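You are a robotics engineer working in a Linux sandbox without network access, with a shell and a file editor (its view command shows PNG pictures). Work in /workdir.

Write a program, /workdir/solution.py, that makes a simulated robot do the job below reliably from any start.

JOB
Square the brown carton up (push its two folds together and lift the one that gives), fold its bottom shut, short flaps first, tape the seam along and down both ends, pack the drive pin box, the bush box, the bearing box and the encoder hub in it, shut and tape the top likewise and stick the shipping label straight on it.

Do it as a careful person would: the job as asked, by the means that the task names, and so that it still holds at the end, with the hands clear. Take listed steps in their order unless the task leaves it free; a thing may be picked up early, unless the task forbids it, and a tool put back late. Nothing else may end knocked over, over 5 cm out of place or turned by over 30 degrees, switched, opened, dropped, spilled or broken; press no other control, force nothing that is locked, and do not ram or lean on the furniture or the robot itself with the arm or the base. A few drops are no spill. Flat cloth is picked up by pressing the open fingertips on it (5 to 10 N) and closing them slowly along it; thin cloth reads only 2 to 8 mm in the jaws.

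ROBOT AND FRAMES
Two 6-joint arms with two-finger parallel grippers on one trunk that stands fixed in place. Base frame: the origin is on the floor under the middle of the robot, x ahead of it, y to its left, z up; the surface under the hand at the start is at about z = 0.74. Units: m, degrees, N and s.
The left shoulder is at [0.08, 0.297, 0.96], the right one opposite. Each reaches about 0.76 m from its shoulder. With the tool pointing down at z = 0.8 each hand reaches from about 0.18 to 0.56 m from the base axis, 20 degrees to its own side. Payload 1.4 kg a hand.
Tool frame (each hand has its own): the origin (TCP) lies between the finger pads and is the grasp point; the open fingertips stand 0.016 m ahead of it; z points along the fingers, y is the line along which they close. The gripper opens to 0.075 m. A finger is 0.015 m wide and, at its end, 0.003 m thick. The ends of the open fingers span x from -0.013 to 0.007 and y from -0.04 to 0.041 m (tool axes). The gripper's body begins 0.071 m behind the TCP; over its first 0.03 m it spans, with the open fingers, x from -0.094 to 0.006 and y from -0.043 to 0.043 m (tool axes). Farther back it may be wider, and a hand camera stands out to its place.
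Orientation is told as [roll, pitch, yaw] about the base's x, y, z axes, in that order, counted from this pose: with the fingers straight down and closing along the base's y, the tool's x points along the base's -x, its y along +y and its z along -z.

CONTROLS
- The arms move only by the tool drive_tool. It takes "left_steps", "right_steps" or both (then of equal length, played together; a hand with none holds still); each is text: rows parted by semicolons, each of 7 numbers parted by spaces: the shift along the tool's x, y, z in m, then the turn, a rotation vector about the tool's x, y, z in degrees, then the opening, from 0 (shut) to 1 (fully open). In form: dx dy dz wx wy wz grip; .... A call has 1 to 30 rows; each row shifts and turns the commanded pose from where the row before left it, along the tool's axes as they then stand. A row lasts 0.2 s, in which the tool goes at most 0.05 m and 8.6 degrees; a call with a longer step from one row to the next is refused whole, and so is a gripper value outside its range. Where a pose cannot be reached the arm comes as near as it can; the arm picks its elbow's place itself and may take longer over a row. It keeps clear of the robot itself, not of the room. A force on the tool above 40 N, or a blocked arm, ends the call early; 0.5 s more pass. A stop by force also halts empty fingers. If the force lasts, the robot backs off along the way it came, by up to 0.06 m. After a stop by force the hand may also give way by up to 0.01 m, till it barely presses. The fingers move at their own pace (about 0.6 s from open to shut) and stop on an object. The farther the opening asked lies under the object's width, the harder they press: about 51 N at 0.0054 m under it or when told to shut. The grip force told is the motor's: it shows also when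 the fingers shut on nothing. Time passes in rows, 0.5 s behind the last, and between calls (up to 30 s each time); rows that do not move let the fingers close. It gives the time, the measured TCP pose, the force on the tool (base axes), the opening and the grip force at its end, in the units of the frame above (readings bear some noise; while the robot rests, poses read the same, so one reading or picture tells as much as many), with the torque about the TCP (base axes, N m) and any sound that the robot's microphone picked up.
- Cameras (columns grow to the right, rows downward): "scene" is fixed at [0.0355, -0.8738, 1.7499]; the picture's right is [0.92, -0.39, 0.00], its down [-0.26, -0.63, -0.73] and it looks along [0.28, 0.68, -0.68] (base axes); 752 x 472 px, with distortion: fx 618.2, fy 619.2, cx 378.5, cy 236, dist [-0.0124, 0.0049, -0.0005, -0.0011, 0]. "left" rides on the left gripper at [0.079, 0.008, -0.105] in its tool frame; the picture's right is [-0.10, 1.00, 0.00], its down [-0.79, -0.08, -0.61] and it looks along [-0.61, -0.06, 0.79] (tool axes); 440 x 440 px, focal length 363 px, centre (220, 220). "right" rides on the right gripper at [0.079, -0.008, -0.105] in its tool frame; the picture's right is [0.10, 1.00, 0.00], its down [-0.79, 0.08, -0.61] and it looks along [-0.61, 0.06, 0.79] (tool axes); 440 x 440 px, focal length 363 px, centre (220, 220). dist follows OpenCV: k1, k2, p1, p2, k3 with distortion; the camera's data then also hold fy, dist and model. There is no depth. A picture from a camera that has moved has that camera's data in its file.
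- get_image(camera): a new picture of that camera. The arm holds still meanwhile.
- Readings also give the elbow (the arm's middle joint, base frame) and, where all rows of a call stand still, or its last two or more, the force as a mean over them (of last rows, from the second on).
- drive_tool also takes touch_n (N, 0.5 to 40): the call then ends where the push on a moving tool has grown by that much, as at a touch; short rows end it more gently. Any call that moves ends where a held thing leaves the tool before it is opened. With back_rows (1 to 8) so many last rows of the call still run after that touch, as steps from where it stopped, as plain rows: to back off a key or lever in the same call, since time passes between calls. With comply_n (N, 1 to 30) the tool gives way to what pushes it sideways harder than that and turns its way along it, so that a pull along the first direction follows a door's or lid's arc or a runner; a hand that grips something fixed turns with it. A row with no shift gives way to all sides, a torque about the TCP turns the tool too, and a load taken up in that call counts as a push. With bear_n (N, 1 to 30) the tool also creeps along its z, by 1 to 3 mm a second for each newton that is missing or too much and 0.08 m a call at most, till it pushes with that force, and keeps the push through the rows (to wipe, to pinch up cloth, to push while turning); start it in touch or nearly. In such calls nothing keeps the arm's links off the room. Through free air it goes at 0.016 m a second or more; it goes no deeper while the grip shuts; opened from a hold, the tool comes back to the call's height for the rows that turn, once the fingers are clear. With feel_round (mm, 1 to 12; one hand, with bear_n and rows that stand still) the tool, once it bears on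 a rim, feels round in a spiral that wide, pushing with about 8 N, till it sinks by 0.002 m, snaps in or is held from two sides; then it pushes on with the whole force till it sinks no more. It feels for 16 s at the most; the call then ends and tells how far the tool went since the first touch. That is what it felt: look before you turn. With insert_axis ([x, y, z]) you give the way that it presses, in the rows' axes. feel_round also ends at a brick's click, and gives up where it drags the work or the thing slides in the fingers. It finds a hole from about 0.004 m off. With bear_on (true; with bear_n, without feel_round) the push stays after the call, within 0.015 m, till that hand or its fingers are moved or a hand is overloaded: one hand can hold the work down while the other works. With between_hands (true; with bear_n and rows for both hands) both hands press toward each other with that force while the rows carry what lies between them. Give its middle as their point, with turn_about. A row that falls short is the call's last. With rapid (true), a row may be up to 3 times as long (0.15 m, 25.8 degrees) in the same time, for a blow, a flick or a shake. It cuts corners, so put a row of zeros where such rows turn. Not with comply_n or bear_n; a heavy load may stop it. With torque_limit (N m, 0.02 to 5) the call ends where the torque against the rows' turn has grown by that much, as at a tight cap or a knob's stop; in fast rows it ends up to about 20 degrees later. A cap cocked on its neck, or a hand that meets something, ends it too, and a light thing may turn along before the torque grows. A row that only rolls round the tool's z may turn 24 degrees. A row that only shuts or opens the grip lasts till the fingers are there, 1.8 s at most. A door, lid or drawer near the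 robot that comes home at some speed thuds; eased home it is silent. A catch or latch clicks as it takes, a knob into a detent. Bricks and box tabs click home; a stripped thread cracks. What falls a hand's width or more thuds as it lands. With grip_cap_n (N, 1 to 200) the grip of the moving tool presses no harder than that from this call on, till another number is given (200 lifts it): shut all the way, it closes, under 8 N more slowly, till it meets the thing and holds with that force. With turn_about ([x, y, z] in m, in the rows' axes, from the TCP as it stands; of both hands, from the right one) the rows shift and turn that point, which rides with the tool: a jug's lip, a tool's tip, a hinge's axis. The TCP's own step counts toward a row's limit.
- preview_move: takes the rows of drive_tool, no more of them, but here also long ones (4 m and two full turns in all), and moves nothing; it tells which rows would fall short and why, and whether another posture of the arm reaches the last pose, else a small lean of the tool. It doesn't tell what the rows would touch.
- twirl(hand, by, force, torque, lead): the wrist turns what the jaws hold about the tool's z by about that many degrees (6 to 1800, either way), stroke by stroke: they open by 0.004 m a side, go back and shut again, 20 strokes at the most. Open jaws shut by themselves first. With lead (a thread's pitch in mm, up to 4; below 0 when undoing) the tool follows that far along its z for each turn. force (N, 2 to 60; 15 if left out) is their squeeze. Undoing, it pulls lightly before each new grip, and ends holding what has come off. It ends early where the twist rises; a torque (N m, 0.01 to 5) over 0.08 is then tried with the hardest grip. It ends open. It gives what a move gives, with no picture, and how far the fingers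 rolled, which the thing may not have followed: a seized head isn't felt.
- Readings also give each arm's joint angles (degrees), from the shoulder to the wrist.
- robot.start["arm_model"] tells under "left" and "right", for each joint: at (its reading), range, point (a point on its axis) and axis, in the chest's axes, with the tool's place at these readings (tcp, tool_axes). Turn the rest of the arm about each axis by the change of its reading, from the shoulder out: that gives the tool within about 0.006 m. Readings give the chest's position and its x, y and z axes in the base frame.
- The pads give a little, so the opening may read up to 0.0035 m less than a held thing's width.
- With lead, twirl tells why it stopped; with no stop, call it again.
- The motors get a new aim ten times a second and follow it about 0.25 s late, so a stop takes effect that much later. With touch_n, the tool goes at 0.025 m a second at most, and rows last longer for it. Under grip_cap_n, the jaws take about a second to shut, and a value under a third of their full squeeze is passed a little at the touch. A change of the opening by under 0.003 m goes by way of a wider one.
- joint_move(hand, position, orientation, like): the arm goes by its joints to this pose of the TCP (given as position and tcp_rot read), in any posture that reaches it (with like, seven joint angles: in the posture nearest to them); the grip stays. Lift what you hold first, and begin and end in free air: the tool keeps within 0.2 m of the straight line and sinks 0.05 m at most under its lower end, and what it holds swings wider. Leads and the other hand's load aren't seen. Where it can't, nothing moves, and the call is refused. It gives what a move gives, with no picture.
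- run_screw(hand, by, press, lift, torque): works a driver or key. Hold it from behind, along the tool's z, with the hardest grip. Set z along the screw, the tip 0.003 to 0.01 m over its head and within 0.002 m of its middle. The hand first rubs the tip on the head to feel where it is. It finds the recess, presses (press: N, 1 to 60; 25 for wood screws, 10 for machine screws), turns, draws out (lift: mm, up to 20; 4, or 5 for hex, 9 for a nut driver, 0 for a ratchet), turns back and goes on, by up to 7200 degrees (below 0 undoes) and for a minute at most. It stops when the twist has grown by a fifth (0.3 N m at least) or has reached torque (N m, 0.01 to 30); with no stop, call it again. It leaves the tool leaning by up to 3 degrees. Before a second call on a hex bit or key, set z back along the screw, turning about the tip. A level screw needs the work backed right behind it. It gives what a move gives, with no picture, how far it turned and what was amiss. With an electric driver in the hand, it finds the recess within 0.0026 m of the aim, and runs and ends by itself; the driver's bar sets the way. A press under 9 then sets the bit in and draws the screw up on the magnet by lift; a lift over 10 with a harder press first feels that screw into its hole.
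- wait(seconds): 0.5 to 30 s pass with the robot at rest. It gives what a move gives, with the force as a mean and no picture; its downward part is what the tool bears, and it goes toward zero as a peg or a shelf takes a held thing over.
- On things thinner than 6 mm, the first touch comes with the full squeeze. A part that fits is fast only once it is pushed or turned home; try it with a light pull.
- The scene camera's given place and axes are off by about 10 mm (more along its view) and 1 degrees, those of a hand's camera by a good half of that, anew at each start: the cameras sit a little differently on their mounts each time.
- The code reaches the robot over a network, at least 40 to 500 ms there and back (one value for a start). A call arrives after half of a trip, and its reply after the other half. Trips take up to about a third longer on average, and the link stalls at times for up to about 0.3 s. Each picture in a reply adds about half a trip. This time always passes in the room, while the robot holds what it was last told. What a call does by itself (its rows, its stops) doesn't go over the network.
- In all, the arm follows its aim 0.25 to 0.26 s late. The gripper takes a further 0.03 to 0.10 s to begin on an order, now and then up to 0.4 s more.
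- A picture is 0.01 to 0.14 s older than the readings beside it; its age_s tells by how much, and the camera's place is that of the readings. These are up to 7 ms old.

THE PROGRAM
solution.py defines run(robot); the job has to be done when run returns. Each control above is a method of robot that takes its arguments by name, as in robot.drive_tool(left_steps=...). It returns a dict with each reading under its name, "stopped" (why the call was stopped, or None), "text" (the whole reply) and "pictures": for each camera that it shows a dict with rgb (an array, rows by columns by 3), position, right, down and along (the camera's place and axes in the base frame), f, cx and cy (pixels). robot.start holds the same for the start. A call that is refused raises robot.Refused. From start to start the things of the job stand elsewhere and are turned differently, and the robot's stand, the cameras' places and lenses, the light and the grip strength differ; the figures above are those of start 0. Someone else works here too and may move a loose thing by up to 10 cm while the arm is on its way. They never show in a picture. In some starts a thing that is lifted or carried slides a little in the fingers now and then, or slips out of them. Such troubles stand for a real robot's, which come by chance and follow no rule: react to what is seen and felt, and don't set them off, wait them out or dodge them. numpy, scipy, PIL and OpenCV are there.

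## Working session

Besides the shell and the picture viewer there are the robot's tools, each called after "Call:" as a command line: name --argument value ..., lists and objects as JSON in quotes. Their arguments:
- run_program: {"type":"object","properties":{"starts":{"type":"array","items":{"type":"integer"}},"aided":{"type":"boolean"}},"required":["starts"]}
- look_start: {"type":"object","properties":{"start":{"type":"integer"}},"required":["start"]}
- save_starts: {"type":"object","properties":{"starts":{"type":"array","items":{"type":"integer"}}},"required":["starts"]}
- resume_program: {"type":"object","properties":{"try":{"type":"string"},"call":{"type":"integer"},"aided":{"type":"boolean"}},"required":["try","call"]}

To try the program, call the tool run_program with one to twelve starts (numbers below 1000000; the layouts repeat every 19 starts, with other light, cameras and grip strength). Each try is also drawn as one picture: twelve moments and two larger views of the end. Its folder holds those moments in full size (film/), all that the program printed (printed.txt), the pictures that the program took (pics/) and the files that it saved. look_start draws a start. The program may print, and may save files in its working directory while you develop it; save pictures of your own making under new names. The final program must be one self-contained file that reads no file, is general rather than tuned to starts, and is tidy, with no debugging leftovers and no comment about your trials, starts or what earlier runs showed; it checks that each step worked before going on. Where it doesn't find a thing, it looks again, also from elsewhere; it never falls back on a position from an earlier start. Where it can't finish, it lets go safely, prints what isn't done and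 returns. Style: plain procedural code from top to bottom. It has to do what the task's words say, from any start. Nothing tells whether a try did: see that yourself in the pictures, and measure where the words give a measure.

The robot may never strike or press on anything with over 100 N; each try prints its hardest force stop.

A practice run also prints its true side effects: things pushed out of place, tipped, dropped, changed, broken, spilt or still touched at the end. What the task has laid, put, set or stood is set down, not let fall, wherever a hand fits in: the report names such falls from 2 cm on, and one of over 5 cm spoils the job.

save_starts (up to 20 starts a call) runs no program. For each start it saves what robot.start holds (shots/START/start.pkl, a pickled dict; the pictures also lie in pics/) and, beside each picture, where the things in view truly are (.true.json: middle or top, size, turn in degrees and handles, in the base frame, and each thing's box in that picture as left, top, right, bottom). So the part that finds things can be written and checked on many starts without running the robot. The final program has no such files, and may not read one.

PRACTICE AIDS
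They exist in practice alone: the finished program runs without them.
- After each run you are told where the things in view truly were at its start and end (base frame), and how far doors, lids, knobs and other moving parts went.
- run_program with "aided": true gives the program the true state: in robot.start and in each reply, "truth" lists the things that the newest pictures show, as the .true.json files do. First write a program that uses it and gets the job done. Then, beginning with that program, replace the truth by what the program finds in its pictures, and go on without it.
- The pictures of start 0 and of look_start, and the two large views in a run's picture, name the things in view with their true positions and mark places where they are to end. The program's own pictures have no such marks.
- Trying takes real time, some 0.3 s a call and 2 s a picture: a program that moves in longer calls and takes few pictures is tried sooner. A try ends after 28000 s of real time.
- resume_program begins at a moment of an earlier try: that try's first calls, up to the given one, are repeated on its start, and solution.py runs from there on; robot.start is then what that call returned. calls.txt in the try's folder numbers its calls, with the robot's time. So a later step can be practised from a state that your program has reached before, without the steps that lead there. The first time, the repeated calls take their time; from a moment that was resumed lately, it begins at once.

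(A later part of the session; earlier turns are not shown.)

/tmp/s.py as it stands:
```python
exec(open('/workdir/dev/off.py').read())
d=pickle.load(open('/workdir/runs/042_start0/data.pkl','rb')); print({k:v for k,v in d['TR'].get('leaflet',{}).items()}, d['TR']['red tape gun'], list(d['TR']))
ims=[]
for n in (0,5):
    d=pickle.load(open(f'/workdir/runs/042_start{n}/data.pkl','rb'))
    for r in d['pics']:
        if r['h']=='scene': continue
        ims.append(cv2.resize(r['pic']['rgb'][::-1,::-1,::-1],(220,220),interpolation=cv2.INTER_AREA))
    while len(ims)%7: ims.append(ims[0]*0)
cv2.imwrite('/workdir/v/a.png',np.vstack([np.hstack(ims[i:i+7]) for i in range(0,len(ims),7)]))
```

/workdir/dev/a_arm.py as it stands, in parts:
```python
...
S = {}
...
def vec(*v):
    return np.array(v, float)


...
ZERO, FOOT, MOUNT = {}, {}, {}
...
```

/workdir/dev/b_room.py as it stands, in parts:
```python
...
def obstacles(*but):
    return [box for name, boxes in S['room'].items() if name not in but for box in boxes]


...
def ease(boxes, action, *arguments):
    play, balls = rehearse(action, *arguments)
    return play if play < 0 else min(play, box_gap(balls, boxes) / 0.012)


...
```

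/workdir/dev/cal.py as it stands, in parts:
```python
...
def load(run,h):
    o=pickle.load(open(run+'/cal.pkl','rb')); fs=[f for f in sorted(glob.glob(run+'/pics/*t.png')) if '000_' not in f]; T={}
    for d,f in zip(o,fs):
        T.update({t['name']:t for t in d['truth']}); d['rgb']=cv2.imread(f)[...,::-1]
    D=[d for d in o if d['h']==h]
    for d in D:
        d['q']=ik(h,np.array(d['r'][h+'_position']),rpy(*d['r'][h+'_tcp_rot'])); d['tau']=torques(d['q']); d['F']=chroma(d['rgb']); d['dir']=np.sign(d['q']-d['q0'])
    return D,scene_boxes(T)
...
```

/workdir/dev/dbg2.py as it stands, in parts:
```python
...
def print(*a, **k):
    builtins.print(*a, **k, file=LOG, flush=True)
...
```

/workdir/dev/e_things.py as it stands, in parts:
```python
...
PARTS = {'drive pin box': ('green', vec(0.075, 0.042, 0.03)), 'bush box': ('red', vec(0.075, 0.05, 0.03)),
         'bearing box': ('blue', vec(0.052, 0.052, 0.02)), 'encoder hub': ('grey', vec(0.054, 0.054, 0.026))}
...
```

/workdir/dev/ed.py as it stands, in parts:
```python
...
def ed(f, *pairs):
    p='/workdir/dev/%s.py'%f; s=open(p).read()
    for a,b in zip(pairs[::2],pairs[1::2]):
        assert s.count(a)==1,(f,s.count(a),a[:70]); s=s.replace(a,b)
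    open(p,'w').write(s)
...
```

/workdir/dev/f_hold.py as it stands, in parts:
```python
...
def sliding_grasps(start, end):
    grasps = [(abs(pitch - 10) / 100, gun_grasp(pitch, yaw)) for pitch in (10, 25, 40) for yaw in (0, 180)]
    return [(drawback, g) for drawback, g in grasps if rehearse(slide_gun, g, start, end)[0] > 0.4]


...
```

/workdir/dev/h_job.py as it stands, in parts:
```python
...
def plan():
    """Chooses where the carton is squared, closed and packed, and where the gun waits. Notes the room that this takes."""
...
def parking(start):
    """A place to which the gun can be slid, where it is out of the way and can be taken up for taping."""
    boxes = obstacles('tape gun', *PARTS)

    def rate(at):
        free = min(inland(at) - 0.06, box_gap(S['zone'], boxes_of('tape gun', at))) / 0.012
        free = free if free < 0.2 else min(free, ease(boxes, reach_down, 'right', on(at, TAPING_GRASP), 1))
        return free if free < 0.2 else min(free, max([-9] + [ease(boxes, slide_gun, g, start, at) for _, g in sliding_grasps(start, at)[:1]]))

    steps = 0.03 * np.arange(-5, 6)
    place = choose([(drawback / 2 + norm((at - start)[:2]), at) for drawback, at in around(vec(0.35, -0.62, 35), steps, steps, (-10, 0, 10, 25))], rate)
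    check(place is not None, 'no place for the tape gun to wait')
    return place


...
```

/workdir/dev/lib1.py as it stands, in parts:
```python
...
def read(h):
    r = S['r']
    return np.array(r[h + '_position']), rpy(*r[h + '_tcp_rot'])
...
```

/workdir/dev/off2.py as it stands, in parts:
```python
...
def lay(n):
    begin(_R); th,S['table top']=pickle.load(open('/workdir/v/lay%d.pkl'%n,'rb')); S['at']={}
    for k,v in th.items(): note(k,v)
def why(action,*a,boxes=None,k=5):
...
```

```bash
cd /workdir; cat dev/dbg2.py dev/x1.py D dev/off2.py dev/k7.py V
```

```text
import builtins, pickle, threading, os, time, glob, traceback
np.set_printoptions(precision=3, suppress=True, linewidth=200)
LOG = open('log.txt', 'w'); DRY = 'runs_dry' in os.getcwd(); TR = {}; NEW = {}; VIEWS = []
def print(*a, **k):
    builtins.print(*a, **k, file=LOG, flush=True)
WATCH = 3600
def _dog():
    t0 = time.time()
    while time.time() - t0 < WATCH: threading.Event().wait(2)
    print('WATCHDOG'); os._exit(3)
threading.Thread(target=_dog, daemon=True).start()
class Tap:
    def __init__(s, robot): s.r = robot; s.n = 0; s.start = robot.start; s.Refused = robot.Refused
    def __getattr__(s, k):
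        f = getattr(s.r, k)
        def g(*a, **kw):
            s.n += 1; r = f(*a, **kw)
            if k == 'get_image':
                NEW.clear(); NEW.update({t['name'].replace('brown carton ', ''): t for t in r.get('truth') or []}); TR.update(NEW)
            ex = [l for l in r['text'].split('\n') if l and not l.startswith(('stops so far', 'left_', 'right_', 'chest', 'time_s', 'left joints', 'right joints'))]
            if ex and k != 'get_image': print('  >> call', s.n, where(), ' | '.join(ex)[:160])
            return r
        return g
def where():
    return [f.name + ':%d' % f.lineno for f in traceback.extract_stack() if f.name not in ('drive', 'go', 'both', 'check_clear', 'g', 'where', 'travel', 'roll', 'look', 'grip', 'pause', '<lambda>') and 'solution' in f.filename][-1]
def angles():
    f = lambda n: '%.0f' % (TR[n]['now'] + 0.0) if n in TR else '?'
    return 'wall %s bot %s top %s' % (f('left wall'), *(','.join(f(w + ' %s flap' % e) for w in ('left', 'right', 'front', 'back')) for e in ('bottom', 'top')))
def scene(tag=''):
    if not DRY and S['rehearsal'] is None: S['robot'].get_image(camera='scene'); print('   scene', tag, angles())
def check_clear(paths, grips):
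    worst = {}
    for k in range(len(list(paths.values())[0])):
        Q = {h: ik(h, *(paths[h][k] if h in paths else S['goal'][h])[:2]) for h in HANDS}
        if any(q is None for q in Q.values()): continue
        B = {h: body(h, Q[h], (grips or {}).get(h, S['grip'][h])) for h in HANDS}; A = {h: np.vstack(B[h]) for h in HANDS}
        g = {'arms': ball_gap(A['left'], A['right']) - 0.012}
        for h in paths:
            g[h + ' self'] = own_gap(*B[h]) - 0.003
            g[h + ' table'] = (A[h][:, 2] - A[h][:, 3]).min() - TABLE + 0.005
            for n, boxes in S['room'].items():
                if 'carton' not in n and not (n == 'label' and 'peel' in where()): g[h + ' ' + n] = box_gap(A[h], boxes)
        for n, v in g.items():
            if v < worst.get(n, 0): worst[n] = v
    if worst: print('HIT', where(), {n: int(v * 1000) for n, v in worst.items()})
_drive = drive
def drive(paths, *a, **k):
    if S['rehearsal'] is None:
        for h, ps in paths.items():
            m = [margin(h, *p[:2]) for p in ps]
            if min(m) < 3: print('MARGIN', where(), h, ik(h, *ps[int(np.argmin(m))][:2]))
        if DRY: check_clear(paths, a[0] if a else k.get('grips'))
    _drive(paths, *a, **k)
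    if S['rehearsal'] is None and not DRY and any(f.name in TRACE for f in traceback.extract_stack()) and not any(f.name in ('travel', 'meet_creases') for f in traceback.extract_stack()):
        S['robot'].get_image(camera='scene'); now = (true_place('carton') * (1000, 1000, 1)).round().astype(int).tolist(), angles()
        print('     ', where(), 'c%d' % S['robot'].n, *now, 'F', *(np.round(S['reply'][h + '_ft_force']).astype(int).tolist() for h in HANDS))
TRACE = ()
_look = look
def look(h):
    if DRY: return None
    v = _look(h); v['n'] = len(VIEWS); VIEWS.append(1); os.makedirs('views', exist_ok=True)
    pickle.dump((dict({k: v[k] for k in ('hand', 'rgb', 'f', 'centre', 'gap', 'joints', 'n')}, truth=dict(NEW), t=S['reply']['time_s'], at=where()), state()), open('views/%03d.pkl' % v['n'], 'wb'))
    return v
def state():
    return dict(S={k: v for k, v in S.items() if k not in ('robot', 'zone', 'reply')}, ZERO=ZERO, FOOT=FOOT, MOUNT=MOUNT)
def true_place(name):
    k, a = {'flat carton': ('brown carton', 90), 'carton': ('brown carton', 90), 'tape gun': ('red tape gun', 0), 'label': ('shipping label', 90)}.get(name, (name, 0))
    if k not in TR: return None
    c = TR[k]['centre']
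    if name == 'carton' and 'left wall' in TR and 'right wall' in TR: c = (np.array(TR['left wall']['centre']) + TR['right wall']['centre']) / 2
    return vec(c[0], c[1], TR[k]['yaw'] + a)
_locate = locate
def locate(name, views):
    if DRY: return True
    before = S['at'].get(name); ok = _locate(name, views); at = S['at'].get(name); t = true_place(name)
    if before is not None:
        print('   see', name, [v['n'] for v in views][:6], 'ok' if ok else 'NO', at[:3], 'moved (%.0f,%.0f,%.0f)' % tuple((at - before)[:3] * (1000, 1000, 1)), '' if t is None else 'err (%.0f,%.0f,%.0f)' % (*(at[:2] - t[:2]) * 1000, wrap(at[2] - t[2], 90) * ('hub' not in name)),
              '%d/%d' % agreement(views, shape_of(name, at)), '%.3f' % misfit(views, shape_of(name, at)) if 'carton' in name else '', *((at[3:].round().astype(int).tolist(), angles()) if name == 'carton' else ()))
    return ok
def still_there(name='carton', hands=HANDS):
    if S['rehearsal'] is None and not DRY:
        views = [look(h) for h in hands]; t = true_place(name); at = S['at'][name]
        print('   still', [v['n'] for v in views], '%.3f' % misfit(views, shape_of(name, at)), 'err (%.0f,%.0f,%.0f)' % (*(at[:2] - t[:2]) * 1000, wrap(at[2] - t[2], 90)))
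_check = check
def check(holds, trouble):
    if DRY and not trouble.startswith('no ') and 'cannot' not in trouble: return
    _check(holds, trouble)
_plan = plan
def plan():
    t = time.process_time(); _plan(); print('PLAN %.0fs' % (time.process_time() - t), *('%s %s' % (k, S[k]) for k in ('work', 'aside', 'spot', 'park')), 'flat', S['at']['flat carton'], 'clear', [n for n in PARTS if in_the_way(n, S['at'][n])])
if DRY:
    def survey():
        th, S['table top'] = pickle.load(open('/workdir/v/lay%s.pkl' % os.environ['LAY'], 'rb')); S['at'] = {}; S['tippings'] = [LYING]
        for k, v in th.items(): note(k, v)
    JOB[0] = ('find', survey)
_attempt = attempt
def attempt(step, *a, **k):
    top = any(step is j[1] and tuple(a) == tuple(j[2:]) for j in JOB) and 'mend' not in k
    if top and S.get('skip', 0) > 0: S['skip'] -= 1; return
    print('==', step.__name__, *a, 't%.0f cpu%.0f call %d' % (S['reply']['time_s'], time.process_time(), S['robot'].n))
    if DRY: k['tries'] = 1
    r = _attempt(step, *a, **k)
    if top and not DRY:
        S['done'] = S.get('done', 0) + 1; scene(); pause()
        pickle.dump(dict(state(), zone=S.get('zone'), TR=TR, n=S['robot'].n, t=S['reply']['time_s'], p=S['reply']['right_position']), open('ck_%02d.pkl' % S['done'], 'wb')); print('   ck', S['done'], 'call', S['robot'].n)
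    if top and S.get('done', 0) >= STOP: raise Failed('stop')
    return r
STOP = 99
_begin = begin
def begin(robot):
    _begin(Tap(robot))
    if robot.start['time_s'] > 0.01:
        ds = [(pickle.load(open(f, 'rb')), f) for f in sorted(glob.glob('../*/ck_[0-9]*.pkl'), key=os.path.getmtime, reverse=True)]
        d, f = min(ds, key=lambda d: round(abs(d[0]['t'] - robot.start['time_s']) + 100 * norm(np.subtract(d[0]['p'], robot.start['right_position'])), 2))
        S.update(d['S'], zone=d['zone'], skip=d['S']['done']); TR.update(d['TR']); ZERO.update(d['ZERO']); FOOT.update(d['FOOT']); MOUNT.update(d['MOUNT']); S['robot'].n = d['n']; print('RESUME', f, d['t'], robot.start['time_s'])
_run = run
def run(robot):
    try: _run(robot)
    except Exception: print(traceback.format_exc(limit=-5))
    print('END t%.0f cpu%.0f' % (S['reply']['time_s'], time.process_time()))
_lift = lift
def lift(h, height):
    _lift(h, height); look(h); print('   gap %.4f' % gap(h))
_lay = lay_label
def lay_label(at):
    if S['rehearsal'] is None: look('left'); scene('label up')
    _lay(at)
_let_go = let_go
def let_go(h, w):
    _let_go(h, w)
    if not DRY and h == 'right' and w[0][1] > -0.4 and w[0][1] < -0.2: go(right=shifted(w, 0.1 * Z)); look(h)
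_span = span
def span():
    s = _span()
    if S['rehearsal'] is None: print('   span %.3f' % s)
    return s
_lag = lag
def lag(h, w):
    s = _lag(h, w)
    if S['rehearsal'] is None: print('   lag', h, (s * 1000).round(1))
    return s
_run_tape = run_tape
def run_tape(at, rim):
    if S['rehearsal'] is None: scene('before tape')
    _run_tape(at, rim)
TRACE = ('fold_short', 'fold_long', 'run_tape', 'square')
#!/bin/bash
cd /workdir; OMP_NUM_THREADS=1 timeout 300 python3 dry.py "$@"
import os,sys,pickle,traceback,time
os.makedirs('/workdir/runs_dry/t',exist_ok=True); os.chdir('/workdir/runs_dry/t')
for f in ('a_arm','b_room','d_see','e_things','f_hold','g_carton','h_job','vz'): exec(compile(open('/workdir/dev/%s.py'%f).read(),f,'exec'))
np.set_printoptions(precision=3, suppress=True, linewidth=200)
class _R: start=pickle.load(open('/workdir/shots/16/start.pkl','rb'))
def lay(n):
    begin(_R); th,S['table top']=pickle.load(open('/workdir/v/lay%d.pkl'%n,'rb')); S['at']={}
    for k,v in th.items(): note(k,v)
def why(action,*a,boxes=None,k=5):
    global imagine
    old=imagine; out=[]
    def im(paths,grips):
        loc=[f.name+':%d'%f.lineno for f in traceback.extract_stack() if f.filename in('g_carton','f_hold') and f.name not in('roll','<lambda>','dabs')]
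        for h,path in paths.items():
            for w in path:
                q=ik(h,*w[:2]); fr=margin(h,*w[:2])
                if q is None: out.append((-9,loc[-1:],h,'unreach')); continue
                hand,arm=body(h,q,grips[h]); j=np.argmin(np.minimum(q-LIMITS[:,0],LIMITS[:,1]-q))
                out.append((round(fr/10,2),loc[-1:],h,'J%d=%.0f z%.2f'%(j+1,q[j],w[0][2]))); out.append((round(own_gap(hand,arm)/.012,2),loc[-1:],h,'self'))
                for n in boxes or ('leaflet','label'): out.append((round(box_gap(np.vstack([hand,arm[:10]]),S['room'][n])/.012,2),loc[-1:],h,n))
            S['goal'][h], S['grip'][h] = path[-1][:2], grips[h]
    imagine=im; rehearse(action,*a); imagine=old; seen=set(); r=[]
    for o in sorted(out,key=lambda o:o[0]):
        key=(str(o[1]),o[2],o[3][:2])
        if key not in seen and o[0]<1: seen.add(key); r.append('%s %s %s %s'%(o[0],o[1][0] if o[1] else '',o[2][0],o[3]))
    return ' | '.join(r[:k])
def view(run,n,k):
    v,st=pickle.load(open(glob.glob('/workdir/runs/%03d_start%d/views/%03d.pkl'%(run,n,k))[0],'rb'))
    S.update(st['S']); ZERO.update(st['ZERO']); FOOT.update(st['FOOT']); MOUNT.update(st['MOUNT'])
    if v['hand'] in S['table']: sort_colours(v)
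    return v
PAL=np.array([(60,120,80),(200,150,90),(255,130,0),(255,0,0),(0,0,255),(0,255,0),(220,220,220),(0,0,0),(90,0,90)],np.uint8)
def draw(v,shapes=(),cols=(),k=2,pal=False):
    im=cv2.resize(PAL[v['colour']] if pal else v['rgb'].astype(np.uint8),None,fx=k,fy=k,interpolation=cv2.INTER_CUBIC)
    for c in cols:
        for p in outline(v,c): cv2.circle(im,tuple(((p[:2]+.5)*k-.5).round().astype(int)),2,(255,0,255),-1)
    for s in shapes:
        for c,pieces in s.items():
            for p in silhouette(v,pieces): cv2.circle(im,tuple(((p[:2]+.5)*k-.5).round().astype(int)),1,(255,255,0),-1)
    cv2.putText(im,str(v['n']),(4,30),0,1,(0,255,255),2)
    return im
exec(open('/workdir/dev/off2.py').read())
lay(6); d=pickle.load(open('/workdir/runs/046_start6/ck_01.pkl','rb')); S.update(d['S']); ZERO.update(d['ZERO']); FOOT.update(d['FOOT']); MOUNT.update(d['MOUNT'])
pk=parking; parking=lambda a:a; plan(); start=S['at']['tape gun']; print(S['spot'],S['work'],start, S['table top'][:,0].min(0))
boxes=obstacles('tape gun',*PARTS)
for yaw in (25,35,45):
  print(yaw)
  for y in (-.62,-.65,-.68,-.71):
    row=[]
    for x in (.29,.32,.35,.38,.41,.44):
        at=vec(x,y,yaw); r='i' if inland(at)<.062 else 'z' if box_gap(S['zone'],boxes_of('tape gun',at))<.003 else 'g' if ease(boxes,reach_down,'right',on(at,TAPING_GRASP),1)<.2 else 's%d'%len(sliding_grasps(start,at))
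        row.append(r)
    print('  ',y,*row)
#!/bin/bash
# V run start name|- cols scale pal(0/1/2) k... : views with the noted shape
cd /workdir; OMP_NUM_THREADS=1 timeout 200 python3 - "$@" <<'Q'
exec(open('/workdir/dev/off2.py').read())
run,n,name,cols,sc,pal=sys.argv[1:7]; ims=[]
for k in sys.argv[7:]:
    v=view(int(run),int(n),int(k)); sh=[shape_of(name,S['at'][name])] if name!='-' else []
    if pal!='1': ims.append(draw(v,sh))
    if pal!='0': ims.append(draw(v,[],list(sh[0]) if sh else [],pal=True))
mont(ims,int(cols),float(sc))
Q
```

```bash
cd /workdir; cat > /tmp/e.py <<'E'
exec(open('/workdir/dev/ed.py').read())
ed('h_job', "for _, g in sliding_grasps(start, at)[:1]]))", "for _, g in sliding_grasps(start, at)]))")
E
cat dev/ed.py; OMP_NUM_THREADS=1 timeout 60 python3 /tmp/e.py; cat > dev/k7.py <<'E'
exec(open('/workdir/dev/off2.py').read())
lay(6); d=pickle.load(open('/workdir/runs/046_start6/ck_01.pkl','rb')); S.update(d['S']); ZERO.update(d['ZERO']); FOOT.update(d['FOOT']); MOUNT.update(d['MOUNT'])
pk=parking; parking=lambda a:a; plan(); start=S['at']['tape gun']; print(S['spot'],S['work'],start, S['table top'][:,0].min(0))
boxes=obstacles('tape gun',*PARTS)
for at in (vec(.35,-.68,25),vec(.38,-.71,25)):
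    for _,g in sliding_grasps(start,at): print(at, ease(boxes,slide_gun,g,start,at), why(slide_gun,g,start,at,boxes=['leaflet','label','flat carton']))
t=time.time(); print(pk(start), time.time()-t)
E
OMP_NUM_THREADS=1 timeout 300 python3 dev/k7.py
```

```text
import sys
def ed(f, *pairs):
    p='/workdir/dev/%s.py'%f; s=open(p).read()
    for a,b in zip(pairs[::2],pairs[1::2]):
        assert s.count(a)==1,(f,s.count(a),a[:70]); s=s.replace(a,b)
    open(p,'w').write(s)
def fn(f, name, new):
    "replace a whole top-level function"
    import re
    p='/workdir/dev/%s.py'%f; s=open(p).read()
    m=re.search(r'^def %s\(.*?(?=^\S|\Z)'%name, s[0:], re.S|re.M); i=m.start()
    m=re.compile(r'^\S',re.M).search(s,s.index('\n',i)+1); j=m.start() if m else len(s)
    open(p,'w').write(s[:i]+(new.strip('\n')+('\n\n\n' if m else '\n') if new else '')+s[j:])
[ 0.335 -0.18  -5.   ] [ 0.428 -0.175 30.   ] [ 0.436 -0.598 15.058] [ 0.185 -0.95 ]
[ 0.35 -0.68 25.  ] 0.17741622803404128 0.18 slide_gun:124 r flat carton
[ 0.35 -0.68 25.  ] 0.17741622803401352 0.18 slide_gun:124 r flat carton | 0.43 slide_gun:124 r J6=113 z0.77
[ 0.35 -0.68 25.  ] 0.17741622803404128 0.18 slide_gun:124 r flat carton
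[ 0.35 -0.68 25.  ] 0.17741622803403434 0.18 slide_gun:124 r flat carton | 0.78 slide_gun:124 r J6=109 z0.77
[ 0.35 -0.68 25.  ] 0.17741622803403895 0.18 slide_gun:124 r flat carton
[ 0.35 -0.68 25.  ] 0.17741622803402046 0.18 slide_gun:124 r flat carton | 0.99 slide_gun:124 r J6=107 z0.77
[ 0.38 -0.71 25.  ] 0.17741622803404128 0.18 slide_gun:124 r flat carton | 0.65 slide_gun:124 r J3=32 z0.77
[ 0.38 -0.71 25.  ] 0.17741622803401352 0.18 slide_gun:124 r flat carton | 0.43 slide_gun:124 r J6=113 z0.77
[ 0.38 -0.71 25.  ] 0.17741622803404128 0.18 slide_gun:124 r flat carton
[ 0.38 -0.71 25.  ] 0.17741622803403434 0.18 slide_gun:124 r flat carton | 0.78 slide_gun:124 r J6=109 z0.77 | 0.9 slide_gun:124 r J3=34 z0.77
[ 0.38 -0.71 25.  ] 0.17741622803403895 0.18 slide_gun:124 r flat cartonTraceback (most recent call last):
  File "/workdir/dev/k7.py", line 7, in <module>
    t=time.time(); print(pk(start), time.time()-t)
                         ~~^^^^^^^
  File "h_job", line 81, in parking
  File "a_arm", line 20, in check
Failed: no place for the tape gun to wait
```

```bash
cd /workdir; cat > /tmp/e.py <<'E'
exec(open('/workdir/dev/ed.py').read())
ed('h_job', "for _, g in sliding_grasps(start, at)]))", "for _, g in sliding_grasps(start, at)[:1]]))",
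 "boxes = obstacles('tape gun', *PARTS)", "boxes = obstacles('tape gun', 'flat carton', *PARTS)")
E
OMP_NUM_THREADS=1 timeout 60 python3 /tmp/e.py; ./B dev/dbg2.py dev/x1.py; time ./DD 6 16 9 17
```

```text
6 PLAN 17s work [ 0.428 -0.175 30.   ] aside [ 0.38 -0.28 12.  ] spot [ 0.335 -0.18  -5.   ] park [ 0.38 -0.68 25.  ] flat [ 0.384 -0.249 14.   ] clear ['bearing box', 'encoder hub']
16 PLAN 5s work [ 0.435 -0.175 30.   ] aside [ 0.38 -0.28 12.  ] spot [ 0.35 -0.13  5.  ] park [ 0.35 -0.65 35.  ] flat [ 0.375 -0.115  0.   ] clear ['bearing box']
HIT run_tape:1503 {'arms': 0}
9 PLAN 17s work [ 0.428 -0.175 30.   ] aside [ 0.38 -0.28 12.  ] spot [ 0.38  -0.105  5.   ] park [ 0.38 -0.62 35.  ] flat [ 0.458 -0.188 18.   ] clear ['bush box', 'bearing box', 'encoder hub']
HIT reach_down:1150 {'left encoder hub': 0}
HIT reach_down:1150 {'left encoder hub': 0}
17 PLAN 3s work [ 0.435 -0.175 30.   ] aside [ 0.38 -0.28 12.  ] spot [ 0.365 -0.105  5.   ] park [ 0.35 -0.62 35.  ] flat [ 0.411 -0.102  4.   ] clear []
HIT run_tape:1503 {'arms': 0}
real	1m0.154s
user	1m53.363s
sys	0m1.029s
```

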